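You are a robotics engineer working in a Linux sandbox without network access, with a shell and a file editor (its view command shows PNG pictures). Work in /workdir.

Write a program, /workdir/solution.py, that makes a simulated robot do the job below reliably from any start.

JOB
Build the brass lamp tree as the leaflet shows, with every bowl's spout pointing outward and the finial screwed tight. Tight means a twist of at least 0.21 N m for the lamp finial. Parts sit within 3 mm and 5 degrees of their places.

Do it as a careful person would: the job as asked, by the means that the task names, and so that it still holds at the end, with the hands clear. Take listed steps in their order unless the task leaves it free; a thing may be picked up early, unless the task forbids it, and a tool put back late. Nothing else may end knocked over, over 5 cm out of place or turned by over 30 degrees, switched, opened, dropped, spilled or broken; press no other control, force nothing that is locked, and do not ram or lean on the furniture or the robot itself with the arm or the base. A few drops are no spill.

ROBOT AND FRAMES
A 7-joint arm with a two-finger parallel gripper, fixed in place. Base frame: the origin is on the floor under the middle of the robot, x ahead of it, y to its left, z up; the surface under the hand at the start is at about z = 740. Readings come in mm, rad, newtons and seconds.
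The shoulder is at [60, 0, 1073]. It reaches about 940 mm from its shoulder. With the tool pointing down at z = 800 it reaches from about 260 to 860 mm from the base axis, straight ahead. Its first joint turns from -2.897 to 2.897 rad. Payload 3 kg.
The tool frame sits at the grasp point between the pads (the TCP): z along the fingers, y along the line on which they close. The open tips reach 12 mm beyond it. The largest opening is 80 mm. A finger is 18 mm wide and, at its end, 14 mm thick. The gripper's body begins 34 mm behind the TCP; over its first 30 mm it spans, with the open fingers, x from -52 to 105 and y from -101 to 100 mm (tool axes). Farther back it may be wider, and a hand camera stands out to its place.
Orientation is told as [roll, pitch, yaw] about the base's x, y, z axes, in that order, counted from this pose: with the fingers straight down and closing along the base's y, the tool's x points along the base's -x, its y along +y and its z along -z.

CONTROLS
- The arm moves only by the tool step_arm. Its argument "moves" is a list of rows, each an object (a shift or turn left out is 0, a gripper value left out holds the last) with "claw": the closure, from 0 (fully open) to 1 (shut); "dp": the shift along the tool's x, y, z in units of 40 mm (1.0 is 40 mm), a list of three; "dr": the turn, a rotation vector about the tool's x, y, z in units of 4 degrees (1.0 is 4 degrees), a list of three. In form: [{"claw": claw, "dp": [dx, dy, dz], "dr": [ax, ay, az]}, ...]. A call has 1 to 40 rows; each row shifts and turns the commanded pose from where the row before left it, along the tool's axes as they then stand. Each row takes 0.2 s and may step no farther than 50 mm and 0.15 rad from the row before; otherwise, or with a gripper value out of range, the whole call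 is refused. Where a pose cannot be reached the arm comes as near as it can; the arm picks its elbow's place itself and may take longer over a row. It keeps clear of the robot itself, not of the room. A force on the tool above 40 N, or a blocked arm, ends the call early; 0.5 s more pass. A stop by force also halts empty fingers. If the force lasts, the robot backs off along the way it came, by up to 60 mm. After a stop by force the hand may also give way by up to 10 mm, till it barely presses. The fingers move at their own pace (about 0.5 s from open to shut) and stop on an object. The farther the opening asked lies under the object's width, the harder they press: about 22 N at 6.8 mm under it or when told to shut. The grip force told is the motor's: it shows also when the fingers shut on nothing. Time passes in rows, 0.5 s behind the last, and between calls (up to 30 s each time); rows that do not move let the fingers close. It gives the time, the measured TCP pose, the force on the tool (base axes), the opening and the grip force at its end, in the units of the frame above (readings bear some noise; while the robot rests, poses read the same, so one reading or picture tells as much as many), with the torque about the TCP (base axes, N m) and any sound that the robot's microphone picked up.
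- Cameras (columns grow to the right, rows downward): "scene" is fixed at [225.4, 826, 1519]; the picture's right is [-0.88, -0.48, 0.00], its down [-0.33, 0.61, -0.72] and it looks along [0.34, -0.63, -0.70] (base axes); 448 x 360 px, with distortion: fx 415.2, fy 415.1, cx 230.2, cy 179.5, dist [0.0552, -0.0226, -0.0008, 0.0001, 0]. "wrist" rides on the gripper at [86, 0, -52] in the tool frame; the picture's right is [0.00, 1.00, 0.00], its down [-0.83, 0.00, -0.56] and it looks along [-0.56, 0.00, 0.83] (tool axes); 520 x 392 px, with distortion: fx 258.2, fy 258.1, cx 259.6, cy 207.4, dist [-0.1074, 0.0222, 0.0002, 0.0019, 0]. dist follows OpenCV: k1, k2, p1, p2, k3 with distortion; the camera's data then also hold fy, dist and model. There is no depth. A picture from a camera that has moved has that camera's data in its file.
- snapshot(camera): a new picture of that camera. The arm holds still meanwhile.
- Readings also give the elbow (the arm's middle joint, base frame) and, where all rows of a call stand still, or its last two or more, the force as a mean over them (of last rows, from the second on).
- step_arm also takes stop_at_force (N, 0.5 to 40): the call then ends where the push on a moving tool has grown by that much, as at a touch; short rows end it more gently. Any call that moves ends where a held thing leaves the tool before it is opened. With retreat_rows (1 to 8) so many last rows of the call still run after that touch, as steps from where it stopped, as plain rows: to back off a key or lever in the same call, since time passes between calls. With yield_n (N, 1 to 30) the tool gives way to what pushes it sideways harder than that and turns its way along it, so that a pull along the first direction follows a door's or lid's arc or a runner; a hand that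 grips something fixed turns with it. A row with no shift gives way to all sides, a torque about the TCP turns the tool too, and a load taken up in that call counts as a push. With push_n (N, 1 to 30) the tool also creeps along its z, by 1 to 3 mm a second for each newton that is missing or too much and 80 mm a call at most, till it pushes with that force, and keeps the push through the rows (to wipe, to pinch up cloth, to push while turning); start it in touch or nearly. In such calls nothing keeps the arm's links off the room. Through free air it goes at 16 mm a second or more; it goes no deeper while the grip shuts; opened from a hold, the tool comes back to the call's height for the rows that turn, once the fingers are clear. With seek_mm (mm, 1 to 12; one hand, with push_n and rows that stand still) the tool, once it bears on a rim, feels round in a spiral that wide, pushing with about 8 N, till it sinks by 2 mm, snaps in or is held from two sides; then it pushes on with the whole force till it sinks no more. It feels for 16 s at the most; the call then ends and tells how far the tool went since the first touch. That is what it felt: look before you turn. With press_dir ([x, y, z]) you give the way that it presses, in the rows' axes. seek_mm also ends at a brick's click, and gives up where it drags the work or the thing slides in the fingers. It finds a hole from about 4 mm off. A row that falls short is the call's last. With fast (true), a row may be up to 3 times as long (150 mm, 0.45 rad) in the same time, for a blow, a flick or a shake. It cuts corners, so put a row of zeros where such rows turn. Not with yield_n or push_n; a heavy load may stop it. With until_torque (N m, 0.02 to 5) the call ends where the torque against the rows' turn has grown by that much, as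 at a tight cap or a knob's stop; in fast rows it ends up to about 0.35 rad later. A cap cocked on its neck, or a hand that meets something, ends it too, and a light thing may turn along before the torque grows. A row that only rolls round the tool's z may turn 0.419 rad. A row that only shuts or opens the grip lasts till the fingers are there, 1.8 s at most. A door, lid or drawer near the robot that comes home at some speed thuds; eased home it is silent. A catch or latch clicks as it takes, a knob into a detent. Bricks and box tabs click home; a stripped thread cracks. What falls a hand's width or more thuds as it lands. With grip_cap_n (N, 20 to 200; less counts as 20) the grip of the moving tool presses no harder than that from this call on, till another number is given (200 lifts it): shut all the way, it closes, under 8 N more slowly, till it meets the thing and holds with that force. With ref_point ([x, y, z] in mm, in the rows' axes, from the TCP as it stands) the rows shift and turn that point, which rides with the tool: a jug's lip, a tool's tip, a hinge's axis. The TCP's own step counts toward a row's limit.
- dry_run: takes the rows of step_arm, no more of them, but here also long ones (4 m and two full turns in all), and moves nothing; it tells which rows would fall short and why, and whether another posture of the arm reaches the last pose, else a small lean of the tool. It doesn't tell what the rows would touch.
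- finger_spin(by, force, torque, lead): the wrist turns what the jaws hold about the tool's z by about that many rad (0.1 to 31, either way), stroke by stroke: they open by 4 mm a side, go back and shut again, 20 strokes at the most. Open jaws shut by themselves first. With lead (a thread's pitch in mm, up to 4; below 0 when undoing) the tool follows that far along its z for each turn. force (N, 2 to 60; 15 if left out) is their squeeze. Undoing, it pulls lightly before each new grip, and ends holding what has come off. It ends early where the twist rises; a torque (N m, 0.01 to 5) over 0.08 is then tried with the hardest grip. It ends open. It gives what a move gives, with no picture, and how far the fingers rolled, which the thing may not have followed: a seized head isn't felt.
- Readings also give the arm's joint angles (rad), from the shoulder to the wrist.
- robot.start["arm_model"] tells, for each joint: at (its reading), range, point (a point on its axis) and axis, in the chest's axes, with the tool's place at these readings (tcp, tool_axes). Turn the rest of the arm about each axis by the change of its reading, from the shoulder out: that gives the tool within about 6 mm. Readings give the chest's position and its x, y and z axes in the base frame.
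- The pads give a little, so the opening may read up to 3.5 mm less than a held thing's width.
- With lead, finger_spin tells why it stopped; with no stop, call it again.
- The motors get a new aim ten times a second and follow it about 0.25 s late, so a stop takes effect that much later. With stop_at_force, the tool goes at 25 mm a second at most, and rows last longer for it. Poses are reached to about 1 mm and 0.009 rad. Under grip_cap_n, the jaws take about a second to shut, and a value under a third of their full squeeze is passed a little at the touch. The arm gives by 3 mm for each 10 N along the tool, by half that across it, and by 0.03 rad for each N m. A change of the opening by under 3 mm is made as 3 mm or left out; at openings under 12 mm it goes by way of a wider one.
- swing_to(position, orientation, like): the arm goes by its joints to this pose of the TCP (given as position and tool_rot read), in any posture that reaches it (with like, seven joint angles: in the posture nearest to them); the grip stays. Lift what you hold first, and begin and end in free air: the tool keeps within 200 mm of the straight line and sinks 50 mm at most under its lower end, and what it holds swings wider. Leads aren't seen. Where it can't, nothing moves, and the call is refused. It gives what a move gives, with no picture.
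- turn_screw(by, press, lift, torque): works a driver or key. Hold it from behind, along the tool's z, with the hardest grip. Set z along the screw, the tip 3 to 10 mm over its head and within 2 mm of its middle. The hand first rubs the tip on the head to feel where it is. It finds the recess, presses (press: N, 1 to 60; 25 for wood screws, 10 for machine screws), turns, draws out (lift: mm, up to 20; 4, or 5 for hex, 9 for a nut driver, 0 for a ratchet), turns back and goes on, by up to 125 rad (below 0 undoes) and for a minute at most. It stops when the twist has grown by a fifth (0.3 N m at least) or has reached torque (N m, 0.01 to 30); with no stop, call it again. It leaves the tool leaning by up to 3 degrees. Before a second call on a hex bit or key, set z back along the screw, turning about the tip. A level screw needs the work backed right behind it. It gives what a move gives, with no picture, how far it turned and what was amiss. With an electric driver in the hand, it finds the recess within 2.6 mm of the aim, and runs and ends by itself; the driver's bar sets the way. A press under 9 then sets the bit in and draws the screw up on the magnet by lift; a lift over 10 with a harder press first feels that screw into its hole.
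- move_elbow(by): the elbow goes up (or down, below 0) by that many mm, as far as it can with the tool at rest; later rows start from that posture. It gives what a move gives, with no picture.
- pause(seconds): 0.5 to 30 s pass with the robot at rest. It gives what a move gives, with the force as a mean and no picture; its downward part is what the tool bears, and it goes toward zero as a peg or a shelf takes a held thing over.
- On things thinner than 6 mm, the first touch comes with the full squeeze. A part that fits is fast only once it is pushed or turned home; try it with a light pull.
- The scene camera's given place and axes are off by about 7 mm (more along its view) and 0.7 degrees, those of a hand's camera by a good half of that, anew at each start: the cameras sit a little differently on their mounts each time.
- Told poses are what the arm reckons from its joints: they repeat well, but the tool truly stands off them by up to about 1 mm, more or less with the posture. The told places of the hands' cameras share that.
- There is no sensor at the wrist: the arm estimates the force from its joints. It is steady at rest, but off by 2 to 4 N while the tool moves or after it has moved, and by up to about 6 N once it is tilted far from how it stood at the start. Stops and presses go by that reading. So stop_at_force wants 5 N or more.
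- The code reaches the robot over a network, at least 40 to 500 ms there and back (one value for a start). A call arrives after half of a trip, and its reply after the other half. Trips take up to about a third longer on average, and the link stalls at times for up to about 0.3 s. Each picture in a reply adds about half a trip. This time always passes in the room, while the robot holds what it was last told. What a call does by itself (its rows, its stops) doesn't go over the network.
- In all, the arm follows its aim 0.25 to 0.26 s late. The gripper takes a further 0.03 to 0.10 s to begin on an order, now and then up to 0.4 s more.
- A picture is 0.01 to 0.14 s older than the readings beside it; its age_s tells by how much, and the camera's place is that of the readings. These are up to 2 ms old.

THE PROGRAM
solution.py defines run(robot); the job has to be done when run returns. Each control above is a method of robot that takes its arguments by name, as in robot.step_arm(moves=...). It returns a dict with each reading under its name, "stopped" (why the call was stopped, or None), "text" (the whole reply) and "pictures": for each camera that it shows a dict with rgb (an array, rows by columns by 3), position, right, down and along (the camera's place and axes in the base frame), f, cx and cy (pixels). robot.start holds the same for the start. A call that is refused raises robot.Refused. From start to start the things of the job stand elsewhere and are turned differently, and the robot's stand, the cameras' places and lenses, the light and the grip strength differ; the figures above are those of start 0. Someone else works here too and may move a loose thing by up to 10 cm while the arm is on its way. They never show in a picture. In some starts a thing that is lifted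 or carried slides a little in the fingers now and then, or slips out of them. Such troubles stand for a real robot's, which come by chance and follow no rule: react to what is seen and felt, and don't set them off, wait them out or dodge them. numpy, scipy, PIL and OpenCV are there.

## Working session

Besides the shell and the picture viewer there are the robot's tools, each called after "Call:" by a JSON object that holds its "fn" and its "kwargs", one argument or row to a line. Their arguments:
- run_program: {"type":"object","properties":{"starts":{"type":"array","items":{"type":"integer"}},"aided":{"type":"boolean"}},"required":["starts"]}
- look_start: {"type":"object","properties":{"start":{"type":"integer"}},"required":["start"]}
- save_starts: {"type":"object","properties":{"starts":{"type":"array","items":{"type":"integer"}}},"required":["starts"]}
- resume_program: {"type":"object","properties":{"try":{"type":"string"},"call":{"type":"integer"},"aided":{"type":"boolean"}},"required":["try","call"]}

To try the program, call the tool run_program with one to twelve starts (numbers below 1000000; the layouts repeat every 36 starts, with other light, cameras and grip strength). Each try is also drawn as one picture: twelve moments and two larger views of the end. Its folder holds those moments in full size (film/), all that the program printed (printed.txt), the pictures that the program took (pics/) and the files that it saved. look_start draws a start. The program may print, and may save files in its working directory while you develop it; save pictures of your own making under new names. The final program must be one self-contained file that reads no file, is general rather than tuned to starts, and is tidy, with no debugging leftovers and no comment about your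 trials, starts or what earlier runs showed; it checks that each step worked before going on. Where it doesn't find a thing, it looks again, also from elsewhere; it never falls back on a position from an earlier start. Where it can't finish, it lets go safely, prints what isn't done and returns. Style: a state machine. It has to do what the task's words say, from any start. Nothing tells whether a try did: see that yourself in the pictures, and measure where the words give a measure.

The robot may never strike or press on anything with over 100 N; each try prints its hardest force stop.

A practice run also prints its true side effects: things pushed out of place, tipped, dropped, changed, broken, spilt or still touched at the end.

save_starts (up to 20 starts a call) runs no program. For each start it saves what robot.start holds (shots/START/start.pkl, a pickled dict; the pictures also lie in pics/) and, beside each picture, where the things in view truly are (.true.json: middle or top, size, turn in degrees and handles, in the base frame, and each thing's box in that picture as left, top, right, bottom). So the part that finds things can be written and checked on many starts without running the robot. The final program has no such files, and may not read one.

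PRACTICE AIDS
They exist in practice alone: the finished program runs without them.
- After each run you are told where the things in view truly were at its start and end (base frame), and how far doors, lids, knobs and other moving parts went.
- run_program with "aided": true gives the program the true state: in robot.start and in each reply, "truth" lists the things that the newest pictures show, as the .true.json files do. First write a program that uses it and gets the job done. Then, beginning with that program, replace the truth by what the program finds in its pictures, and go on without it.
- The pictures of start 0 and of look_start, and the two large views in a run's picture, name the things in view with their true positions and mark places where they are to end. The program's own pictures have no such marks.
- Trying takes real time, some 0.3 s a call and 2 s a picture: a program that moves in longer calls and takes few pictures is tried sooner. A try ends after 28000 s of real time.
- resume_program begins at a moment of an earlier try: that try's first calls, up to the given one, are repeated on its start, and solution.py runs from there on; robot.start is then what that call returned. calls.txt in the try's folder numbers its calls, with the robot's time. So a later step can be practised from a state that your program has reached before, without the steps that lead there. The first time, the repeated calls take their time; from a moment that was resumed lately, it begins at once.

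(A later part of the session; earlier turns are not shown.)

```bash
cd /workdir; cat src/30_vision.py src/50_arm.py src/60_room.py
```

```text
# --------------------------------------------------------------------------
# Pictures of the hand's camera, and fitting shapes to the edges in them.
# --------------------------------------------------------------------------
CAMERA_IN_TOOL = pose((86.45, 0, -52), turn(-34.2 * DEG * EY) @ turn(90 * DEG * EZ))
OPPONENT_COLOURS = np.array([[0.3, 0, 1], [0.4, 1, -1], [0.3, -1, 0]], np.float32)
TINTS = {       # as lines in the plane of log(red / green) and log(green / blue), which shadows leave alone
    'cloth': [(-0.35, -0.28), (-0.12, -0.09)],
    'grey': [(0, 0), (0.04, 0.05)],
    'wood': [(0.14, 0.2), (0.19, 0.36), (0.27, 0.36)],
    'brass': [(0.1, 0.42), (0.32, 0.6), (0.5, 1.0), (0.6, 1.6)],
    'copper': [(0.3, 0.15), (0.68, 0.42), (1.5, 0.6)]}


@functools.cache
def tint_tables():
    """For each tint, how much the points of that plane belong to it; in steps of 0.01 from -0.6."""
    plane = np.moveaxis(np.mgrid[:256, :256], 0, -1) / 100 - 0.6
    lines = [np.vstack([np.linspace(a, b, 40) for a, b in zip(line, line[1:])]) for line in TINTS.values()]
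    away = np.array([np.linalg.norm(plane[:, :, None] - line, axis=-1).min(-1) for line in lines])
    shares = np.exp((away.min(0) - away) / 0.02)
    return dict(zip(TINTS, (shares / shares.sum(0) * np.exp(-(away / 0.25) ** 4)).astype(np.float32)))


def painted(size, patches, ground=0.0):
    """An image of convex patches, given as corners and a value."""
    image = np.full(tuple(size)[::-1], ground, np.float32)
    for corners, value in patches:
        cv2.fillConvexPoly(image, np.round(corners * 16).astype(np.int32), float(value), shift=4)
    return image


class Lens:
    """Straightens a camera's pictures, and knows how the camera really sits on its mount."""
    BORDER = np.array([40, 29])

    def __init__(self, picture):
        rows, columns = picture['rgb'].shape[:2]
        self.size = np.array([columns, rows]) + 2 * self.BORDER
        self.focus, self.centre = picture['f'], self.BORDER + [picture['cx'], picture['cy']]
        bent = np.array([[picture['f'], 0, picture['cx']], [0, picture['fy'], picture['cy']], [0, 0, 1]])
        self.matrix = np.array([[self.focus, 0, self.centre[0]], [0, self.focus, self.centre[1]], [0, 0, 1]])
        self.maps = cv2.initUndistortRectifyMap(bent, np.array(picture['dist'], float), None, self.matrix,
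                                                tuple(self.size.tolist()), cv2.CV_32FC1)
        self.covered = (self.maps[0] > 2) & (self.maps[0] < columns - 3) & (self.maps[1] > 2) & (self.maps[1] < rows - 3)
        self.covered[[0, -1]] = self.covered[:, [0, -1]] = False
        self.mount, self.white = np.eye(4), np.zeros(2)


class View:
    def __init__(self, lens, picture, tool, width):
        self.lens, self.width = lens, width
        axes = np.array([picture['right'], picture['down'], picture['along']]).T
        self.tool = pose(tool[:3, 3], Rotation.from_matrix(axes).as_matrix() @ CAMERA_IN_TOOL[:3, :3].T)
        self.rgb = cv2.remap(picture['rgb'].astype(np.float32), *lens.maps, cv2.INTER_CUBIC,
                             borderMode=cv2.BORDER_REPLICATE).clip(0, 255)
        self.colour = cv2.GaussianBlur(self.rgb @ OPPONENT_COLOURS, (0, 0), 0.6)
        self.fingers, self.finger_edges = finger_shape(width)
        self.mask_fingers()

    @property
    def camera(self):
        return self.tool @ CAMERA_IN_TOOL @ self.lens.mount

    @property
    def steepness(self):
        """For each pixel, the sine of the angle by which it looks down."""
        rows, columns = (np.mgrid[:self.lens.size[1], :self.lens.size[0]] - self.lens.centre[::-1, None, None]) / self.lens.focus
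        right, down, along = -self.camera[2, :3]
        return np.maximum((right * columns + down * rows + along) / np.sqrt(columns ** 2 + rows ** 2 + 1), 0).astype(np.float32)

    @property
    def chroma(self):
        return -np.diff(np.log(cv2.GaussianBlur(self.rgb, (0, 0), 0.7) + 8))

    def tints(self):
        red, green = np.moveaxis(np.round((self.chroma - self.lens.white + 0.6) * 100).clip(0, 255).astype(int), -1, 0)
        return {name: table[red, green] for name, table in tint_tables().items()}

    def mask_fingers(self):
        fingers = cv2.dilate(self.silhouette(self.fingers, self.tool), np.ones((5, 5), np.uint8))
        self.usable = self.lens.covered & (fingers == 0)

    def at_width(self, width):
        """The same view with the fingers at another opening, to tell what they would hide."""
        view = copy.copy(self)
        view.fingers = finger_shape(width)[0]
        view.mask_fingers()
        return view

    def project(self, points):
        """Pixels and depths of points of the base frame."""
        seen = apply(inverse(self.camera), points)
        depth = np.maximum(seen[..., 2], 5)
        return seen[..., :2] / depth[..., None] * self.lens.focus + self.lens.centre, depth

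    def read(self, image, pixels):
        """Values of an image at pixels; those outside get the value at the border."""
        column, row = np.moveaxis(np.round(pixels).clip(0, self.lens.size - 1).astype(int), -1, 0)
        return image[row, column]

    def hulls(self, shape, frame):
        """For each convex piece in front of the camera: its outline's corners and its depth."""
        pixels, depth = self.project(apply(frame, shape.points))
        for piece in shape.pieces:
            if depth[piece].min() > 5:
                yield cv2.convexHull(pixels[piece].astype(np.float32))[:, 0], depth[piece].mean()

    def silhouette(self, shape, frame):
        return painted(self.lens.size, [(corners, 1) for corners, _ in self.hulls(shape, frame)])

    def free(self, things, margin=2):
        """The pixels that neither the fingers nor these (shape, pose) pairs take up."""
        taken = painted(self.lens.size, [(corners, 1) for thing in things for corners, _ in self.hulls(*thing)])
        return self.usable & (cv2.dilate(taken, np.ones((2 * margin + 1,) * 2, np.uint8)) == 0)

    def depths(self, things):
        """Rough depth picture of (shape, pose) pairs."""
        hulls = sorted((hull for thing in things for hull in self.hulls(*thing)), key=lambda hull: -hull[1])
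        return cv2.erode(painted(self.lens.size, hulls, 1e4), np.ones((3, 3), np.uint8))

    def outline(self, shape, frame, others=None):
        """Points along the shape's visible edges, in its own frame, with their normals in the picture."""
        pixels, depth = self.project(apply(frame, shape.points))
        loops = [piece[cv2.convexHull(pixels[piece].astype(np.float32), returnPoints=False)[:, 0]]
                 for piece in shape.pieces if depth[piece].min() > 5]
        on_hull = sum(map(len, loops))
        lines = [shape.points[np.r_[loop, loop[0]]] for loop in loops] + shape.marks(apply(inverse(frame), self.camera[:3, 3]))
        if not lines:
            return np.zeros((0, 3)), np.zeros((0, 2))
        starts, ends = np.concatenate([line[:-1] for line in lines]), np.concatenate([line[1:] for line in lines])
        steps = self.project(apply(frame, ends))[0] - self.project(apply(frame, starts))[0]
        lengths = np.linalg.norm(steps, axis=1).clip(1e-6, 900)
        run = np.cumsum(lengths)
        stops = np.arange(1.2, run[-1], 2.5)
        side = np.searchsorted(run, stops)
        back = ((run[side] - stops) / lengths[side])[:, None]
        own = starts[side] * back + ends[side] * (1 - back)
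        normals = unit(steps[side])[:, ::-1] * [1, -1]
        pixels, depth = self.project(apply(frame, own))
        past_fingers = np.abs(apply(inverse(self.tool) @ frame, own)[:, 1]) < (self.width / 2 + 1.5 if shape.pieces else np.inf)
        visible = self.read(self.usable, pixels) | (past_fingers & self.read(self.lens.covered, pixels))
        if loops:
            nearest = self.read(self.depths([(shape, frame)]), pixels + 2.6 * normals * (side < on_hull)[:, None])
            visible &= nearest > np.where(side < on_hull, 5e3, depth - 22)
        if others is not None:
            visible &= self.read(others, pixels) > depth - 3
        return own[visible], normals[visible]

    def edges(self, pixels, normals, reach):
        """The best edge along each normal within about reach pixels, and how sharp it is (0 to 1)."""
        steps = np.arange(-np.ceil(reach * 2) - 2, np.ceil(reach * 2) + 3) / 2
        lines = pixels[:, None] + steps[:, None] * normals[:, None]
        aside = (normals[:, ::-1] * [1, -1])[:, None]
        profile = sum(cv2.remap(self.colour, (lines + k * aside).astype(np.float32), None, cv2.INTER_CUBIC)
                      for k in (-1, 0, 1)) / 3
        slope = np.linalg.norm(profile[:, 2:] - profile[:, :-2], axis=2)
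        before, here, after, steps = slope[:, :-2], slope[:, 1:-1], slope[:, 2:], steps[2:-2]
        sharp = (here / (here + 8)) ** 2 * ((here >= before) & (here > after))
        best = np.arange(len(pixels)), (sharp * np.exp(-(steps / reach) ** 2)).argmax(1)
        before, here, after = before[best], here[best], after[best]
        offset = steps[best[1]] + np.clip((after - before) / np.maximum(2 * here - before - after, 1e-6), -1, 1) / 4
        return offset, sharp[best]

    def measure(self, shape, frame, reach, others=None):
        """Edge points in the base frame, how far off the picture shows them (pixels), their weights,
        and how many pixels they move along their normals for a mm along each base axis."""
        own, normals = self.outline(shape, frame, others)
        points = apply(frame, own)
        if not len(points):
            return points, np.zeros(0), np.zeros(0), points
        pixels, depth = self.project(points)
        offset, weight = self.edges(pixels, normals, reach)
        outward = ((pixels - self.lens.centre) * normals).sum(1)
        rate = np.c_[normals * self.lens.focus, -outward] / depth[:, None] @ self.camera[:3, :3].T
        return points, offset, weight, rate


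def robust_step(slopes, offsets, weights, reach, trust, strayed):
    """Least squares that outliers don't sway. Trust is the prior's information, strayed the way gone from it."""
    step, scale = np.zeros(slopes.shape[1]), max(0.4, reach / 4)
    for _ in range(8):
        weighted = slopes.T * (0.25 * weights / (scale ** 2 + (offsets - slopes @ step) ** 2))
        step = np.linalg.solve(weighted @ slopes + trust, weighted @ offsets - trust @ strayed)
    return step


def fit(shape, guess, views, spread, reaches=(6, 4, 3, 2, 1.5), others=(), axes=np.eye(3)):
    """Moves a shape onto the edges in the views. Spread tells how far the guess may be off, along (mm) and
    about (degrees) the axes. Gives the pose and the share of the outline that the pictures bear out."""
    both = np.kron(np.eye(2), axes)
    trust = both @ np.diag((np.array(spread) * [1, 1, 1, DEG, DEG, DEG]) ** -2.0) @ both.T
    hiding = [view.depths(others) if others else None for view in views]
    frame, support = guess, 0.0
    for reach in reaches:
        found = [view.measure(shape, frame, reach, hidden) for view, hidden in zip(views, hiding)]
        points, offsets, weights, rates = map(np.concatenate, zip(*found))
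        if len(points) < 20:
            return frame, 0.0
        pivot = apply(frame, shape.middle)
        slopes = np.c_[rates, np.cross(points - pivot, rates)]
        strayed = np.r_[pivot - apply(guess, shape.middle), turn_vector(frame[:3, :3] @ guess[:3, :3].T)]
        step = robust_step(slopes, offsets, weights, reach, trust, strayed)
        frame = shifted(turned(frame, step[3:], pivot), step[:3])
        support = np.mean(np.minimum(weights / 0.4, 1) * np.exp(-((offsets - slopes @ step) / 0.8) ** 2))
    return frame, support


def best_fit(shape, guesses, *arguments):
    return max((fit(shape, guess, *arguments) for guess in guesses), key=lambda result: result[1])


def calibrate(lens, finger_views, foot_views=(), foot=None, reaches=(4, 3, 2, 1.5, 1.5)):
    """Finds how the camera sits on its mount from the fingers, and from the foot, whose pose it refines."""
    trust = np.diag(np.array([5, 5, 5, DEG, DEG, DEG, 20, 20, 2, 20 * DEG]) ** -2.0)
    for reach in reaches:
        rows = []
        for view in [*finger_views, *foot_views]:
            on_foot = view in foot_views
            shape, frame = (FOOT_SHAPE, foot) if on_foot else (view.finger_edges, view.tool)
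            points, offsets, weights, rates = view.measure(shape, frame, reach)
            camera = view.camera
            by_mount = -np.c_[rates @ camera[:3, :3], np.cross(points - camera[:3, 3], rates) @ camera[:3, :3]]
            by_foot = np.c_[rates, np.cross(points - frame[:3, 3], rates)[:, 2]] * on_foot
            rows.append((np.c_[by_mount, by_foot], offsets, weights))
        strayed = np.r_[lens.mount[:3, 3], turn_vector(lens.mount[:3, :3]), np.zeros(4)]
        step = robust_step(*map(np.concatenate, zip(*rows)), reach, trust, strayed)
        lens.mount = lens.mount @ pose(step[:3], turn(step[3:6]))
        if foot_views:
            foot = shifted(foot @ spin(step[9]), step[6:9])
    for view in [*finger_views, *foot_views]:
        view.mask_fingers()
    view = finger_views[0]
    lens.white = np.median(view.chroma[(view.silhouette(view.fingers, view.tool) > 0) & lens.covered
                                       & (view.rgb.mean(2) > 90)], axis=0)
    return foot


# --------------------------------------------------------------------------
# The arm: its joints, and the calls that move it.
# --------------------------------------------------------------------------
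WIDEST = 80.0


class Joints:
    """Forward and inverse kinematics, for many poses at a time."""

    def __init__(self, start):
        model = start['arm_model']
        chest = pose(start['chest position'], np.array(start['chest axes']).T)
        self.zero = np.array(model['at'])
        self.points = apply(chest, model['point'])
        self.axes = unit(np.array(model['axis']) @ chest[:3, :3].T)
        self.tool = chest @ pose(model['tcp'], Rotation.from_matrix(np.array(model['tool_axes']).T).as_matrix())
        self.low, self.high = (np.array(model['range']) + [0.08, -0.08]).T
        self.low[3] = 0.6       # keeps the elbow from stretching
        self.shoulder = self.points[0]

    def forward(self, angles):
        """Tool poses, and each joint's point and axis."""
        frames, points, axes = np.tile(np.eye(4), (len(angles), 1, 1)), [], []
        for point, axis, change in zip(self.points, self.axes, (angles - self.zero).T):
            points.append(frames[:, :3, :3] @ point + frames[:, :3, 3])
            axes.append(frames[:, :3, :3] @ axis)
            link = np.tile(np.eye(4), (len(angles), 1, 1))
            link[:, :3, :3] = Rotation.from_rotvec(change[:, None] * axis).as_matrix()
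            link[:, :3, 3] = point - link[:, :3, :3] @ point
            frames = frames @ link
        return frames @ self.tool, np.stack(points, 1), np.stack(axes, 1)

    def strain(self, angles):
        """Grows from 0 as joints near their ends, and as the elbow and the forearm roll aside."""
        room = np.minimum(angles - self.low, self.high - angles)
        return (np.maximum(1 - room / 0.45, 0) ** 2).sum(-1) + 0.25 * angles[..., 2] ** 2 + 0.1 * angles[..., 4] ** 2

    def inverse(self, goals, seeds=None, rounds=40):
        """Joint angles for tool poses, and which poses they reach. Without seeds, easy postures are sought."""
        goals = np.asarray(goals)
        angles = self.first_guess(goals) if seeds is None else np.array(seeds, float)
        for count in range(rounds):
            tools, points, axes = self.forward(angles)
            twist = Rotation.from_matrix(goals[:, :3, :3] @ tools[:, :3, :3].transpose(0, 2, 1)).as_rotvec()
            error = np.c_[(goals - tools)[:, :3, 3] / 300, twist]
            slopes = np.concatenate([np.cross(axes, tools[:, None, :3, 3] - points) / 300, axes], 2)
            back = slopes @ np.linalg.inv(slopes.transpose(0, 2, 1) @ slopes + 2e-3 * np.eye(6))
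            change = (back @ error[..., None])[..., 0]
            if seeds is None and count < rounds - 8:
                nudged = angles[:, None] + 1e-3 * np.eye(7)
                wish = -80 * (self.strain(nudged) - self.strain(angles)[:, None])[..., None]
                change += (wish - back @ (slopes.transpose(0, 2, 1) @ wish))[..., 0]
            change /= np.maximum(np.abs(change).max(1, keepdims=True) / 0.4, 1)
            angles = np.clip(angles + change, self.low, self.high)
        return angles, np.abs(error).max(1) < 2e-3

    def first_guess(self, goals):
        bearing = heading((goals[:, :3, 3] - 200 * goals[:, :3, 2] - self.shoulder).T)
        roll = wrap(bearing - heading(goals[:, :3, 1].T) + np.pi / 2 - self.middle_roll) + self.middle_roll
        angles = np.tile([0, 0.3, 0, 1.9, 0, 0.95, 0], (len(goals), 1))
        angles[:, 0], angles[:, 6] = bearing, roll
        return angles

    @property
    def middle_roll(self):
        return (self.low[6] + self.high[6]) / 2


class Arm:
    def __init__(self, robot):
        self.robot, self.claw = robot, 0.0
        self.joints = Joints(robot.start)
        self.lens = Lens(robot.start['pictures']['wrist'])
        self.note(robot.start)

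    def note(self, reply, aim=None):
        """Takes in the readings of a reply. The aim is the commanded pose, if the call ran to its end."""
        self.tool = pose(reply['position'], Rotation.from_euler('xyz', reply['tool_rot']).as_matrix() @ TOOL_DOWN)
        self.angles, self.width = np.array(reply['joint angles']), reply['grip_width']
        self.stopped = reply['stopped']
        kept = aim is not None and not self.stopped and gap(aim, self.tool)[0] < 6
        self.aim, self.settled = aim if kept else self.tool, False

    def line(self, goal, step=20.0, rest=3, about=np.zeros(3), **options):
        """Goes straight to a pose, at step mm a row. The point 'about' of the tool frame is the one to go straight."""
        start, end = self.aim @ pose(about), goal @ pose(about)
        distance, angle = gap(start, end)
        count = int(max(distance / step, angle / min(0.12, step / 100))) + 1
        poses = [between(start, end, k / count) @ pose(-about) for k in range(count + 1)] + [goal] * rest
        rows = [inverse(a) @ b for a, b in zip(poses, poses[1:])]
        rows = [{'claw': self.claw, 'dp': (row[:3, 3] / 40).tolist(),
                 'dr': (turn_vector(row[:3, :3]) / (4 * DEG)).tolist()} for row in rows]
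        for first in range(0, len(rows), 40):
            reply = self.robot.step_arm(moves=rows[first:first + 40], **options)
            self.note(reply, poses[min(first + 40, len(rows))])
            if self.stopped:
                return False
        self.settled = rest >= 3
        return True

    def home_in(self, goal):
        """Goes to a pose and takes out what friction in the joints leaves over."""
        reached = self.line(goal, step=10)
        for _ in range(3):
            distance, angle = gap(goal, self.tool)
            if not reached or distance > 6 or (distance < 0.3 and angle < 0.3 * DEG):
                break
            reached = self.line(goal @ inverse(self.tool) @ self.aim)
        return reached

    def swing(self, goal, angles):
        orientation = Rotation.from_matrix(goal[:3, :3] @ TOOL_DOWN).as_euler('xyz')
        self.note(self.robot.swing_to(position=goal[:3, 3].tolist(), orientation=orientation.tolist(),
                                      like=angles.tolist()), goal)
        return not self.stopped

    def grip(self, width):
        claw = float(np.clip(1 - width / WIDEST, 0, 1))
        if claw != self.claw:
            self.claw = claw
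            self.note(self.robot.step_arm(moves=[{'claw': claw}] * 3), self.aim)
            self.settled = True

    def seek(self, reach):
        """Presses the held part down lightly and feels round for the way in."""
        self.note(self.robot.step_arm(moves=[{'claw': self.claw}] * 5, push_n=8, seek_mm=reach,
                                      press_dir=(-self.aim[2, :3]).tolist()))

    def spin(self, angle, torque):
        """Screws in what stands between the fingers, and tells whether its twist rose to the torque."""
        self.note(self.robot.finger_spin(by=angle, force=15, torque=torque, lead=THREAD_PITCH))
        self.claw = 1 - self.width / WIDEST
        return 'twist' in (self.stopped or '')

    def rest(self, seconds=0.5):
        self.note(self.robot.pause(seconds=seconds), self.aim)
        self.settled = True

    def look(self):
        if not self.settled:
            self.rest()
        return View(self.lens, self.robot.snapshot(camera='wrist')['pictures']['wrist'], self.tool, self.width)


# --------------------------------------------------------------------------
# Keeping clear of things. Moving bodies are boxes or balls, obstacles are points and solid blocks.
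# --------------------------------------------------------------------------
HAND_BOXES = np.array([
    [(-21, -102, -62), (21, 102, -34)], [(-27, -102, -78), (27, 102, -62)], [(-32, -102, -107), (32, 102, -78)],
    [(-52, -17, -82), (-20, 17, -40)], [(20, -8, -98), (60, 8, -74)], [(58, -8, -88), (80, 8, -63)],
    [(74, -16, -85), (92, 16, -52)], [(88, -16, -76), (106, 16, -43)],
    [(-48, -48, -150), (48, 48, -107)], [(-32, -92, -148), (32, 92, -107)], [(-52, -52, -270), (52, 52, -150)]], float)
FINGER_BOXES = np.array([[(-9, 0, -7), (9, 14.5, 12)], [(-10, 7, -14), (10, 20, -6)],
                         [(-10.5, 11, -22), (10.5, 26, -14)], [(-10.5, 0, -34), (10.5, 26, -21)]], float)
LINK_RADIUS = 62.0
BOARD_SIDE, BOARD_THICKNESS = 280.0, 16.0


def hand_boxes(width):
    finger = FINGER_BOXES + EY * width / 2
    return np.vstack([HAND_BOXES, finger, np.sort(finger * [1, -1, 1], axis=1)])


def into(frames, points):
    """Points of the base frame as each of many frames has them."""
    return (points - frames[:, None, :3, 3]) @ frames[:, :3, :3]


def box_distance(points, boxes):
    """From points to the nearest of some boxes; below 0 inside."""
    points = points.astype(np.float32)
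    nearest = np.full(points.shape[:-1], 1e4, np.float32)
    for low, high in boxes.astype(np.float32):
        x, y, z = (np.maximum(low[k] - points[..., k], points[..., k] - high[k]) for k in range(3))
        outside = np.sqrt(np.maximum(x, 0) ** 2 + np.maximum(y, 0) ** 2 + np.maximum(z, 0) ** 2)
        nearest = np.minimum(nearest, outside + np.minimum(np.maximum(np.maximum(x, y), z), 0))
    return nearest


class Obstacle:
    CELL = 30.0

    def __init__(self, points, least, easy, block=None):
        """Nothing may come nearer than 'least'; from 'easy' on, the distance doesn't matter."""
        self.points, self.least, self.easy, self.block = points, least, easy, block
        cells, index = np.unique(np.floor(points / self.CELL), axis=0, return_inverse=True)
        self.clumps = [points[index.ravel() == k] for k in range(len(cells))]
        self.centres = np.array([clump.mean(0) for clump in self.clumps])
        self.radii = np.array([np.linalg.norm(clump - clump.mean(0), axis=1).max() for clump in self.clumps])

    @classmethod
    def solid(cls, frame, low, high, least, easy, spacing=7.0):
        corners = cuboid(low, high)
        edges = [np.linspace(a, b, int(np.linalg.norm(b - a) / spacing) + 2)
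                 for a, b in itertools.combinations(corners, 2) if (a != b).sum() == 1]
        return cls(apply(frame, np.vstack(edges)), least, easy, (inverse(frame), np.array([[low, high]], float)))

    def from_block(self, points):
        return box_distance(apply(self.block[0], points), self.block[1])

    def from_boxes(self, frames, boxes, enough):
        """Distance from boxes that ride with each of the frames, as far as it is under 'enough'."""
        distance = np.full(len(frames), float(enough))
        if self.block:
            corners = np.vstack([cuboid(*box) for box in boxes])
            placed = corners @ frames[:, :3, :3].transpose(0, 2, 1) + frames[:, None, :3, 3]
            distance = np.minimum(distance, self.from_block(placed).min(1))
        spots = frames[:, :3, 3]
        away = box_distance(self.centres, np.array([[spots.min(0), spots.max(0)]]))
        near = np.flatnonzero(away < np.linalg.norm(boxes, axis=2).max() + self.CELL + enough)
        close = box_distance(into(frames, self.centres[near]), boxes) - self.radii[near] < distance[:, None]
        for clump, rows in zip(near, close.T):
            rows = np.flatnonzero(rows & (distance > 0))
            if len(rows):
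                distance[rows] = np.minimum(distance[rows], box_distance(into(frames[rows], self.clumps[clump]), boxes).min(1))
        return distance

    def from_balls(self, centres):
        spaces = np.linalg.norm(centres[..., None, :] - self.centres, axis=-1) - self.radii
        distance = spaces.min(-1)
        return (np.minimum(distance, self.from_block(centres)) if self.block else distance).min(1) - LINK_RADIUS

    def cost(self, distance, extra):
        room = (distance - extra - self.least) / (self.easy - self.least)
        return np.where(room < 0, np.inf, np.maximum(1 - room, 0) ** 2)


def crowding(obstacles, paths, boxes, extra=0.0):
    """For each path of frames: 0 where the boxes stay well clear, more as they come near, infinite if too near."""
    total = np.zeros(len(paths))
    for obstacle in obstacles:
        alive = np.flatnonzero(np.isfinite(total))
        if len(alive):
            distance = obstacle.from_boxes(paths[alive].reshape(-1, 4, 4), boxes, obstacle.easy + extra)
            total[alive] += obstacle.cost(distance.reshape(len(alive), -1).min(1), extra)
    return total


def link_crowding(obstacles, joints, angles, extra=0.0):
    """The same for the forearm and the wrist in some postures."""
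    _, points, axes = joints.forward(angles)
    elbow, wrist = points[:, 3], points[:, 5]
    balls = [wrist + share * (elbow - wrist) for share in (0, 0.2, 0.4, 0.7, 1)]
    balls += [wrist + side * 45 * axes[:, 5] for side in (-1, 1)]
    return sum(obstacle.cost(obstacle.from_balls(np.stack(balls, 1)), extra) for obstacle in obstacles)


def sweep(frames, shift, spacing=16.0):
    """For each frame, the path along a straight shift (one for all, or one for each)."""
    shares = np.linspace(0, 1, int(np.linalg.norm(shift, axis=-1).max() / spacing) + 2)
    paths = np.repeat(np.asarray(frames)[:, None], len(shares), 1)
    paths[..., :3, 3] += shares[:, None] * shift[..., None, :]
    return paths
```

```bash
cd /workdir; cat src/65_scene.py src/66_finding.py
```

```text
# --------------------------------------------------------------------------
# What the program knows about the table and the things on it.
# --------------------------------------------------------------------------
LEAFLET_WIDTH, LEAFLET_LENGTH, LEAFLET_LEAN = 420.0, 297.0, 27 * DEG
LEAFLET_SHAPE = Shape([cuboid((0, -LEAFLET_WIDTH / 2, 0), (1, LEAFLET_WIDTH / 2, LEAFLET_LENGTH))])


class Part:
    def __init__(self, kind, frame, support=0.0):
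        self.kind, self.frame, self.support = kind, frame, support
        self.made_for = self.made = None

    @property
    def middle(self):
        return apply(self.frame, self.kind.shape.middle * EZ)

    @property
    def drawn(self):
        return self.kind.shape, self.frame

    @property
    def upturned(self):
        return isinstance(self.kind, Bowl) and tilt(self.frame) > 130 * DEG

    def obstacle(self, least=1.5, easy=9.0):
        if self.made_for is None or self.made_for[0] is not self.frame or self.made_for[1] != least:
            self.made_for = self.frame, least
            self.made = Obstacle(apply(self.frame, self.kind.shape.skin()), least, easy)
        return self.made


class Place(typing.NamedTuple):
    frame: np.ndarray       # where a part is to be
    base: Part = None       # the foot or the cross that takes it; None on the table
    entry: float = 0.0      # how far above that the two meet
    cost: float = 0.0


class Scene:
    def __init__(self):
        self.table, self.outline = 740.0, np.zeros((0, 3))
        self.foot = self.leaflet = None
        self.boards, self.loose, self.built = [], [], []
        self.furniture, self.unknown = [], []     # obstacles that stay; those that haven't been looked at yet

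    def furnish(self):
        """Makes the obstacles that stay where they are."""
        self.furniture = [Obstacle.solid(pose(EZ * self.table), (-2e3, -2e3, -100), (2e3, 2e3, 0), 1.8, 6, 5e3)]
        half = BOARD_SIDE / 2
        self.furniture += [Obstacle.solid(board, (-half, -half, -BOARD_THICKNESS), (half, half, 0), 1.8, 6)
                           for board in self.boards]
        if self.leaflet is not None:
            self.furniture.append(Obstacle.solid(self.leaflet, (0, -LEAFLET_WIDTH / 2, 0),
                                                 (150, LEAFLET_WIDTH / 2, LEAFLET_LENGTH), 7, 35, 12))

    def stand_foot(self, frame):
        """Takes the height of the table and the boards from a pose of the foot."""
        self.foot.frame, self.table = frame, frame[2, 3]
        self.boards = [shifted(board, EZ * (self.table + BOARD_THICKNESS - board[2, 3])) for board in self.boards]
        self.furnish()

    def shift_lamp(self, position):
        """Takes the lamp to where its axis was found, if that is farther off than a picture may err."""
        shift = (position - self.foot.frame[:3, 3]) * [1, 1, 0]
        for part in [self.foot, *self.built] if np.linalg.norm(shift) > 2.5 else []:
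            part.frame = shifted(part.frame, shift)

    def turn_cross(self, cross, frame):
        """Gives a cross on the rod the heading of a pose. Its bowls go along."""
        vector = (heading(frame[:3, 0]) - heading(cross.frame[:3, 0])) * EZ
        for part in self.built:
            if part is cross or isinstance(part.kind, Bowl) and part.kind.cross is cross.kind:
                part.frame = turned(part.frame, vector, self.foot.frame[:3, 3])

    def all_of(self, kind):
        return [part for part in self.built + self.loose if part.kind is kind]

    def next_kind(self):
        """The kind whose turn it is, or None if all parts are on the lamp."""
        return next((kind for kind in KINDS if sum(part.kind is kind for part in self.built) < kind.count), None)

    def forget(self, part):
        for parts in self.built, self.loose:
            if part in parts:
                parts.remove(part)

    def lamp(self, built=None):
        if self.foot is None:
            return []
        return [part.obstacle(4.0, 16.0) for part in [self.foot, *(self.built if built is None else built)]]

    def obstacles(self, without=(), built=None):
        built = [part for part in (self.built if built is None else built) if part not in without]
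        return self.furniture + self.unknown + self.lamp(built) + [part.obstacle() for part in self.loose if part not in without]

    def drawn(self, without=()):
        """Shapes and poses of what may hide other things in a picture."""
        things = [part.drawn for part in [self.foot, *self.built, *self.loose] if part and part not in without]
        return things if self.leaflet is None else things + [(LEAFLET_SHAPE, self.leaflet)]

    def ground(self, spots, margin=0.0):
        """Height of the table or the board under some spots."""
        spots = np.asarray(spots, float)
        height = np.full(spots.shape[:-1], self.table)
        for board in self.boards:
            on_board = np.abs(apply(inverse(board), spots)[..., :2]).max(-1) < BOARD_SIDE / 2 + margin
            height = np.where(on_board, board[2, 3], height)
        return height

    def bearing(self, spots, kind):
        """The least and the greatest height at which a part at these spots may have its lowest point."""
        reach = kind.shape.radius
        sunk = PEG if isinstance(kind, Bowl) else 0
        return np.maximum(self.ground(spots, -reach) - sunk, self.table), self.ground(spots, reach / 3)

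    def seats(self, kind, built):
        """Where on the lamp a part may go, with the parts 'built' on it."""
        if isinstance(kind, Bowl):
            cross = next(part for part in built if part.kind is kind.cross)
            frames = [cross.frame @ spin(k * np.pi / 2) @ pose((cross.kind.span, 0, kind.seat)) for k in range(4)]
            return [Place(frame, cross, PEG) for frame in frames if all(gap(frame, part.frame)[0] > 20 for part in built)]
        turns = kind.hole_turn + np.arange(4) * np.pi / 2 if isinstance(kind, Cross) else np.arange(0, 360, 15) * DEG
        frames = [self.foot.frame @ pose(EZ * kind.seat) @ spin(angle) for angle in turns]
        if kind is STEM:
            frames += [frame @ pose(2 * kind.shape.middle) @ spin(np.pi, EX) for frame in frames]
        return [Place(frame, self.foot, ROD_TOP - kind.seat) for frame in frames]

    def seat_of(self, part):
        """The seat that a part on the lamp is in."""
        seats = self.seats(part.kind, [other for other in self.built if other is not part])
        return min(seats, key=lambda seat: gap(seat.frame, part.frame)[0] + gap(seat.frame, part.frame)[1])

    def in_seat(self, part):
        """The pose that a part of the lamp has down in its seat, turned as it is."""
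        return self.seat_of(part).frame @ spin(self.turn_of(part) if part.kind.symmetry else 0)

    def is_seated(self, part):
        """Whether a part of the lamp is down in its seat. The finial may be anywhere on its thread."""
        offset = (part.frame - self.seat_of(part).frame)[:3, 3]
        return np.linalg.norm(offset[:2]) < 6 and offset[2] < 3 and abs(part.frame[2, 2]) > np.cos(5 * DEG)

    def turn_of(self, part):
        """By how much a part of the lamp is turned against its seat."""
        return wrap(heading(part.frame[:3, 0]) - heading(self.seat_of(part).frame[:3, 0]))

    def lamp_before(self, kind):
        """The parts that will be on the lamp when a kind's turn comes."""
        built = []
        for earlier in KINDS[:KINDS.index(kind)]:
            built += [Part(earlier, seat.frame) for seat in self.seats(earlier, built)[:earlier.count]]
        return built

    def free_spots(self, part, shoulder):
        """Some spots of the table with the most room round them, in easy reach."""
        reach, bearing = np.mgrid[330:660:20, -np.pi:np.pi:3 * DEG].reshape(2, -1)
        spots = np.c_[shoulder[0] + reach * np.cos(bearing), shoulder[1] + reach * np.sin(bearing), np.full(len(reach), self.table)]
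        outline = self.outline[:, :2].astype(np.float32)
        rooms = [[cv2.pointPolygonTest(outline, spot.tolist(), True) - 25 for spot in spots[:, :2]]]
        rooms += [obstacle.from_block(spots) for obstacle in self.furniture[1:]]
        rooms += [np.linalg.norm((spots - other.middle)[:, :2], axis=1) - (160 if other is self.foot else other.kind.shape.radius)
                  for other in [self.foot, *self.loose] if other is not part]
        room = np.min(rooms, axis=0) - np.abs(part.kind.shape.points[:, :2]).max()
        worth = np.minimum(room, 80) - np.abs(reach - 470) / 12 - np.linalg.norm(spots - part.middle, axis=1) / 25
        chosen = []
        for k in np.argsort(-worth):
            if room[k] > 8 and len(chosen) < 6 and all(np.linalg.norm(spots[k] - spot) > 70 for spot in chosen):
                chosen.append(spots[k])
        return chosen


# --------------------------------------------------------------------------
# Finding things: roughly on a chart made of several views, then exactly in close views.
# --------------------------------------------------------------------------
SEEN = 0.33     # the least support of a fit that counts


class Chart:
    """The tints of some views, laid onto a level plane round the robot. Known things are left out."""
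    CELL, CELLS = 3.0, 700

    def __init__(self, views, height, known=()):
        self.corner = np.array([-self.CELL * self.CELLS / 2] * 2 + [height])
        sums = np.zeros((len(TINTS) + 1, self.CELLS, self.CELLS), np.float32)
        for view in views:
            weight = view.free(known) * view.steepness ** 4
            seen = view.camera[:3, :3].T @ np.c_[EX * self.CELL, EY * self.CELL, self.corner - view.camera[:3, 3]]
            ahead = seen[2, 0] * np.arange(self.CELLS) + seen[2, 1] * np.arange(self.CELLS)[:, None] + seen[2, 2] > 0
            for total, image in zip(sums, [1, *view.tints.values()]):
                total += cv2.warpPerspective(weight * image, view.lens.matrix @ seen, total.shape,
                                             flags=cv2.INTER_LINEAR | cv2.WARP_INVERSE_MAP) * ahead
        self.tints = dict(zip(TINTS, sums[1:] / (sums[0] + 0.01)))

    def spot(self, cells):
        return self.corner + np.asarray(cells) @ np.eye(2, 3) * self.CELL

    def area(self, points):
        """1 within the convex hull of some points."""
        cells = cv2.convexHull(((points - self.corner)[:, :2] / self.CELL).astype(np.float32))[:, 0]
        return painted((self.CELLS, self.CELLS), [(cells, 1)])

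    def table_outline(self, known):
        """The outline of the cloth that shows, joined to the one known so far."""
        cloth = cv2.morphologyEx((self.tints['cloth'] > 0.5).astype(np.uint8), cv2.MORPH_OPEN, np.ones((5, 5)))
        outlines = cv2.findContours(cloth, cv2.RETR_EXTERNAL, cv2.CHAIN_APPROX_SIMPLE)[0]
        if not outlines:
            raise Trouble('the table is not in sight')
        corners = np.vstack([self.spot(max(outlines, key=cv2.contourArea)[:, 0]), known])
        return corners[ConvexHull(corners[:, :2]).vertices]

    def match(self, image, pattern, angles=(0,)):
        """Where a pattern of (points, weight) patches fits the image best, and the mean weighted value there."""
        half = int(max(np.linalg.norm(points[:, :2], axis=1).max() for points, _ in pattern) / self.CELL) + 1
        best = -np.inf, None
        for angle in angles:
            patches = [((apply(spin(angle), points)[:, :2] / self.CELL + half).astype(np.float32), weight)
                       for points, weight in pattern]
            kernel = painted((2 * half + 1,) * 2, [(cv2.convexHull(cells)[:, 0], weight) for cells, weight in patches])
            _, score, _, cell = cv2.minMaxLoc(cv2.filter2D(image, -1, kernel / np.abs(kernel).sum()))
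            if score > best[0]:
                best = score, shifted(spin(angle), self.spot(cell))
        return best


def find_furniture(scene, views):
    """Enters the table's outline, the foot, the boards and the leaflet into the scene."""
    chart = Chart(views, scene.table + 8)
    scene.outline = chart.table_outline(scene.outline)
    tints, on_table = chart.tints, chart.area(scene.outline)
    score, foot = chart.match((tints['brass'] - tints['cloth'] - tints['wood']) * on_table, [(circle(73, 0), 1)])
    if score < 0.6:
        raise Trouble('the foot is not in sight')
    guesses = [shifted(foot, -8 * EZ)] + ([scene.foot.frame] if scene.built else [])
    foot = best_fit(FOOT_SHAPE, guesses, views, (6, 6, 1, 0.1, 0.1, 0.1), (6, 4, 3, 2, 1.5), [part.drawn for part in scene.built])[0]
    if scene.built:
        scene.shift_lamp(foot[:3, 3])
    else:
        scene.foot = Part(FOOT, foot)

    half = BOARD_SIDE / 2
    board_shape = Shape([cuboid((-half, -half, -1), (half, half, 0))])
    wood, boards = (tints['wood'] - tints['cloth']) * on_table, []
    while True:
        score, board = chart.match(wood, [(board_shape.points, 1)], np.arange(0, 90, 3) * DEG)
        if score < 0.6:
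            break
        wood *= 1 - chart.area(apply(board, board_shape.points))
        board = shifted(board, EZ * (BOARD_THICKNESS - 8))
        boards.append(fit(board_shape, board, views, (6, 6, 0.1, 0.05, 0.05, 3), others=scene.drawn())[0])
    scene.boards = max(boards, scene.boards, key=len)

    half = LEAFLET_WIDTH / 2
    foot_line = [(cuboid((-25, -half - 25, 0), (20, half + 25, 0)), -1), (cuboid((0, -half, 0), (40, half, 0)), 1)]
    angles = heading(foot[:3, 3]) + np.arange(-45, 46, 3) * DEG
    score, leaflet = chart.match((tints['grey'] - tints['cloth']) * on_table, foot_line, angles)
    if score > 0.4 and scene.leaflet is None:
        leaflet = shifted(leaflet, -8 * EZ) @ spin(LEAFLET_LEAN, EY)
        scene.leaflet = best_fit(LEAFLET_SHAPE, [leaflet @ pose(EY * aside) for aside in range(-60, 61, 20)], views,
                                 (8, 8, 0.5, 0.1, 0.1, 3), (8, 5, 3, 2), scene.drawn())[0]
    scene.furnish()


def rod_turn(view, foot):
    """By how much the square rod is turned against a pose of the foot, from where its nearest corner shows
    between the two beside it."""
    eye, reach = apply(inverse(foot), view.camera[:3, 3]), 4 * np.sqrt(2)
    across = np.arange(-8, 8, 0.04)
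    grid = np.arange(100, 175)[:, None, None] * EZ + across[:, None] * level(heading(eye) + np.pi / 2)
    strip = cv2.remap(view.colour, view.project(apply(foot, grid))[0].astype(np.float32), None, cv2.INTER_CUBIC)
    slope = np.linalg.norm(np.gradient(cv2.GaussianBlur(strip, (0, 0), 4), across, axis=1), axis=2).mean(0)
    left, corner, right = (np.argmax(slope * inside) for inside in (across < -4, np.abs(across) < 2, across > 4))
    aside = (across[corner] - (across[left] + across[right]) / 2) * (1 - reach / np.linalg.norm(eye[:2]))
    return wrap(heading(eye) + np.arcsin(aside / reach) - np.pi / 4, np.pi / 2)


def sightings(scene, views, kinds, searched=()):
    """Spots with metal that no known thing accounts for, each with the kinds of part that it may be."""
    chart = Chart(views, scene.table + 18, scene.drawn())
    open_area = chart.area(scene.outline)
    open_area = cv2.erode(open_area, np.ones((11, 11)))
    for spot in searched:
        open_area *= 1 - chart.area(spot + circle(25, 0))
    crosses = [kind for kind in kinds if isinstance(kind, Cross)]
    for kind in crosses:
        pattern = [(kind.shape.points[piece], 1) for piece in kind.shape.pieces]
        score, frame = chart.match(chart.tints['brass'] * open_area, pattern, np.arange(0, 90, 5) * DEG)
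        if score > 0.3 and all(np.linalg.norm(frame[:3, 3] - spot) > 25 for spot in searched):
            return [(frame[:3, 3], crosses + [kind for kind in kinds if kind.metal == 'brass' and kind not in crosses])]
    found = []
    for metal in ('brass', 'copper'):
        image = chart.tints[metal] * open_area
        suspects = [kind for kind in kinds if kind.metal == metal and kind not in crosses]
        while suspects and len(found) < 24:
            score, frame = chart.match(image, [(circle(20, 0), 0.3), (circle(13, 0), 1)])
            if score < 0.25:
                break
            image *= 1 - chart.area(apply(frame, circle(32, 0)))
            found.append((frame[:3, 3], suspects))
    return found


def evidence(view, metal, known):
    """Above 0 where a view shows this metal, below 0 where it shows something else, 0 where it can't tell."""
    others = sum(view.tints[name] for name in TINTS if name not in (metal, 'grey'))
    return (view.tints[metal] - others) * view.free(known, 1)


def gain(views, images, shape, frame):
    """The evidence within a shape's silhouettes, in square mm."""
    return sum((image * view.silhouette(shape, frame)).sum() * (view.project(apply(frame, shape.middle))[1] / view.lens.focus) ** 2
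               for view, image in zip(views, images))


def is_there(scene, views, part):
    """Whether the views show a part's metal where it is thought to be; true too where they can't tell."""
    shown = area = 0
    for view in views:
        inside = view.silhouette(*part.drawn) * view.free(scene.drawn([part]), 1)
        shown, area = shown + (inside * view.tints[part.kind.metal]).sum(), area + inside.sum()
    return area < 150 or shown > 0.3 * area


def rough_poses(scene, kind, views, images, spot, reach=24.0):
    """Each rest of a kind at its best place near a spot of the table, by falling evidence."""
    steps = np.arange(-reach, reach + 1, 2)
    shifts = np.array(list(itertools.product(steps, steps, (0, 6, 11, BOARD_THICKNESS))))
    lowest, highest = scene.bearing(spot + shifts, kind)
    shifts = shifts[(lowest - 1 < spot[2] + shifts[:, 2]) & (spot[2] + shifts[:, 2] < highest + 1)]
    gains = np.zeros((len(kind.rests), len(shifts)))
    for view, image in zip(views, images):
        centre, depth = view.project(spot + 15 * EZ)
        scale = min(1.0, 0.8 * depth / view.lens.focus)
        moves = np.round((view.project(spot + 15 * EZ + shifts)[0] - centre) * scale).astype(int)
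        half, slack = int((kind.shape.radius + 12) * 1.3 * scale * view.lens.focus / depth), np.abs(moves).max()
        to_patch = np.c_[np.eye(2) * scale, half + slack - centre * scale]
        patch = cv2.warpAffine(cv2.GaussianBlur(image, (0, 0), 0.5 / scale), to_patch, (2 * (half + slack) + 1,) * 2)
        for row, rest in zip(gains, kind.rests):
            hulls = view.hulls(kind.shape, shifted(rest, spot))
            template = painted((2 * half + 1,) * 2, [((corners - centre) * scale + half, 1) for corners, _ in hulls])
            sums = cv2.matchTemplate(patch, template, cv2.TM_CCORR)
            row += sums[moves[:, 1] + slack, moves[:, 0] + slack] * (depth / view.lens.focus / scale) ** 2
    return [(gains[k].max(), shifted(kind.rests[k], spot + shifts[gains[k].argmax()])) for k in np.argsort(-gains.max(1))]


def aim_spout(kind, frame, views, spread, known, within):
    """Tries a fitted bowl at other turns about its axis, up to so many degrees, and fits it again at the best."""
    turns = [frame @ spin(roll * DEG) for roll in range(-within, within + 1, 2 if within < 45 else 3)]
    frame = best_fit(kind.shape, turns, views, (0.3, 0.3, 0.3, 0.5, 0.5, 0.5), (2,), known)[0]
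    return fit(kind.shape, frame, views, spread, (2, 1.5, 1.5), known)


def settle(scene, kind, guess, views, spread=(4, 4, 4, 10, 10, 10), within=12, without=()):
    """Fits a part that rests on something. One that stands all but upright is taken to be upright."""
    known = scene.drawn(without)
    frame, support = fit(kind.shape, guess, views, spread, (6, 5, 4, 3, 2, 1.5), known)
    if isinstance(kind, Cross) and tilt(frame) > 2 * DEG:
        frame, support = fit(kind.shape, frame, views, spread, (10, 8, 6, 4, 3, 2, 1.5), known)
    if isinstance(kind, Bowl) and within:
        frame, support = aim_spout(kind, frame, views, spread, known, within)
    if tilt(frame) < 8 * DEG:
        upright = turned(frame, np.cross(frame[:3, 2], EZ), apply(frame, kind.shape.middle))
        upright, also = fit(kind.shape, upright, views, (2, 2, spread[2], 0.02, 0.02, 5), (3, 2, 1.5), known)
        if also > support - 0.04:
            frame, support = upright, also
    if not kind.symmetry and tilt(frame) > 8 * DEG:
        frame = frame @ spin(heading(-frame[2, :2]))
    return Part(kind, frame, support)


def identify(scene, views, spot, kinds):
    """The part that accounts best for what the views show at a spot, or None, and whether it is beyond doubt."""
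    images = {metal: [evidence(view, metal, scene.drawn()) for view in views] for metal in {kind.metal for kind in kinds}}
    spot = np.array([*spot[:2], scene.table])
    guesses = [(value, kind, frame) for kind in kinds
               for value, frame in rough_poses(scene, kind, views, images[kind.metal], spot)]
    guesses.sort(key=lambda guess: -guess[0])
    most, tried = max(guesses[0][0], 300), []
    for value, kind, guess in guesses:
        rivals = [frame for other, frame in tried if other is kind and abs(tilt(frame) - tilt(guess)) < 0.1]
        if value > 0.7 * most and len(rivals) < 4 and all(kind.turned_by(guess, frame) > 30 * DEG for frame in rivals):
            tried.append((kind, guess))

    def merit(part):
        lowest, highest = scene.bearing(part.middle, part.kind)
        bottom = part.kind.lowest(part.frame)
        afloat = max(bottom - highest, lowest - bottom, 2) - 2
        return part.support + gain(views, images[part.kind.metal], *part.drawn) / most - afloat / 30

    parts = sorted((settle(scene, kind, guess, views, within=0) for kind, guess in tried), key=merit, reverse=True)
    parts = [settle(scene, part.kind, part.frame, views, within=within) for part, within in zip(parts, (180, 20, 20))]
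    parts.sort(key=merit, reverse=True)
    if not parts or parts[0].support < 0.3:
        return None, False
    best = parts[0]
    rivals = [merit(part) for part in parts if part.kind is not best.kind or 15 * DEG < best.kind.turned_by(part.frame, best.frame)]
    return best, best.support > 0.45 and (best.kind is STEM or merit(best) > max(rivals, default=0) + 0.08)


def find_in_fingers(kind, grip, view, sag):
    """The pose of a held part and its support. It keeps close to the grip, and sags by about so many mm at most,
    unless the picture is clearly better explained by its having slid or turned."""
    guess, axes = view.tool @ grip, view.tool[:3, :3]
    frame, support = fit(kind.shape, guess, [view], (0.7, 0.7, sag, 1, 1, 1.5), (5, 4, 3, 2, 1.5))
    down = -unit(way_out(view.tool))
    guesses = [shifted(view.tool @ spin(pitch * DEG, EY) @ grip, down * slide + np.cross(down, axes[:, 1]) * aside)
               for slide, aside, pitch in itertools.product((0, 5, 10), (-5, 0, 5), (-20, 0, 20))]
    guesses += [view.tool @ spin(twist * DEG) @ grip for twist in (-30, -15, 15, 30)]
    moved, better = best_fit(kind.shape, guesses, [view], (2, 1, 2, 3, 8, 5), (8, 6, 4, 3, 2, 1.5), (), axes)
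    if better > max(support + 0.08, 0.42):
        frame, support = moved, better
    if isinstance(kind, Bowl) and unit(apply(inverse(frame), view.camera[:3, 3]) - 25 * EZ)[2] > np.sin(50 * DEG):
        turned_frame, better = aim_spout(kind, frame, [view], (0.3, 0.3, 0.3, 0.5, 0.5, 3), (), 20)
        if better > support + 0.01:
            frame, support = turned_frame, better
    return frame, support


def find_rod(scene, foot, views, held=()):
    """The pose of the foot that puts its rod where the views show it, and its support. When only the rod's tip
    is left to see, the cross under it tells how far away it is."""
    guess, spread, least = foot.frame, 1.5, 0
    for cross in [part for part in scene.built if part.kind is NARROW]:
        frame, least = find_cross(scene, cross, views, held)
        guess, spread = shifted(guess, (frame - cross.frame)[:3, 3] * [1, 1, 0]), 0.5
    bottom = max([SHOULDER] + [part.kind.seat + part.kind.shape.points[:, 2].max() for part in scene.built])
    frame, support = fit(rod_shape(bottom), guess, views, (spread, spread, 0.3, 0.02, 0.02, 0.02), (6, 5, 4, 3, 2, 1.5),
                         [*scene.drawn([foot]), *held])
    return (frame, support) if support > SEEN else (guess, max(support, least))


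def find_cross(scene, cross, views, held=()):
    """The pose of a cross that lies on its seat, and its support."""
    fits = [fit(cross.kind.shape, scene.in_seat(cross) @ spin(angle * DEG), views, (1, 1, 0.3, 0.2, 0.2, 2),
                (8, 6, 4, 3, 2, 1.5), [*scene.drawn([cross]), *held]) for angle in (0, -4, 4)]
    return max(fits, key=lambda result: result[1] + 0.05 * (result is fits[0]))


def find_on_lamp(scene, part, views):
    """Brings the pose of a part on the lamp up to date, and tells whether the views show it there."""
    kind, known, spread = part.kind, scene.drawn([part]), (2, 2, 0.3, 0.5, 0.5, 3)
    if isinstance(kind, Cross):
        frame, support = find_cross(scene, part, views)
    else:
        depths = np.arange(0, FINIAL.seat - FINIAL_HOME + 1, 1.5) if kind is FINIAL else [0]
        guesses = [shifted(scene.in_seat(part), -depth * EZ) for depth in depths]
        frame, support = best_fit(kind.shape, guesses, views, spread, (10, 8, 6, 4, 3, 2, 1.5), known)
    if isinstance(kind, Bowl):
        frame, support = aim_spout(kind, frame, views, spread, known, 12 if support > 0.45 else 180)
    if support < 0.45:
        raised = [shifted(frame, height * EZ) for height in np.arange(3, scene.seat_of(part).entry + 3, 4)]
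        stuck, better = best_fit(kind.shape, raised, views, (2, 2, 2, 5, 5, 5), (8, 6, 4, 3, 2, 1.5), known)
        if better > max(support + 0.12, 0.42):
            frame, support = stuck, better
    if support > SEEN:
        part.frame, part.support = frame, support
        if scene.is_seated(part) and kind is not FINIAL:
            part.frame = scene.in_seat(part)
    return support > SEEN
```

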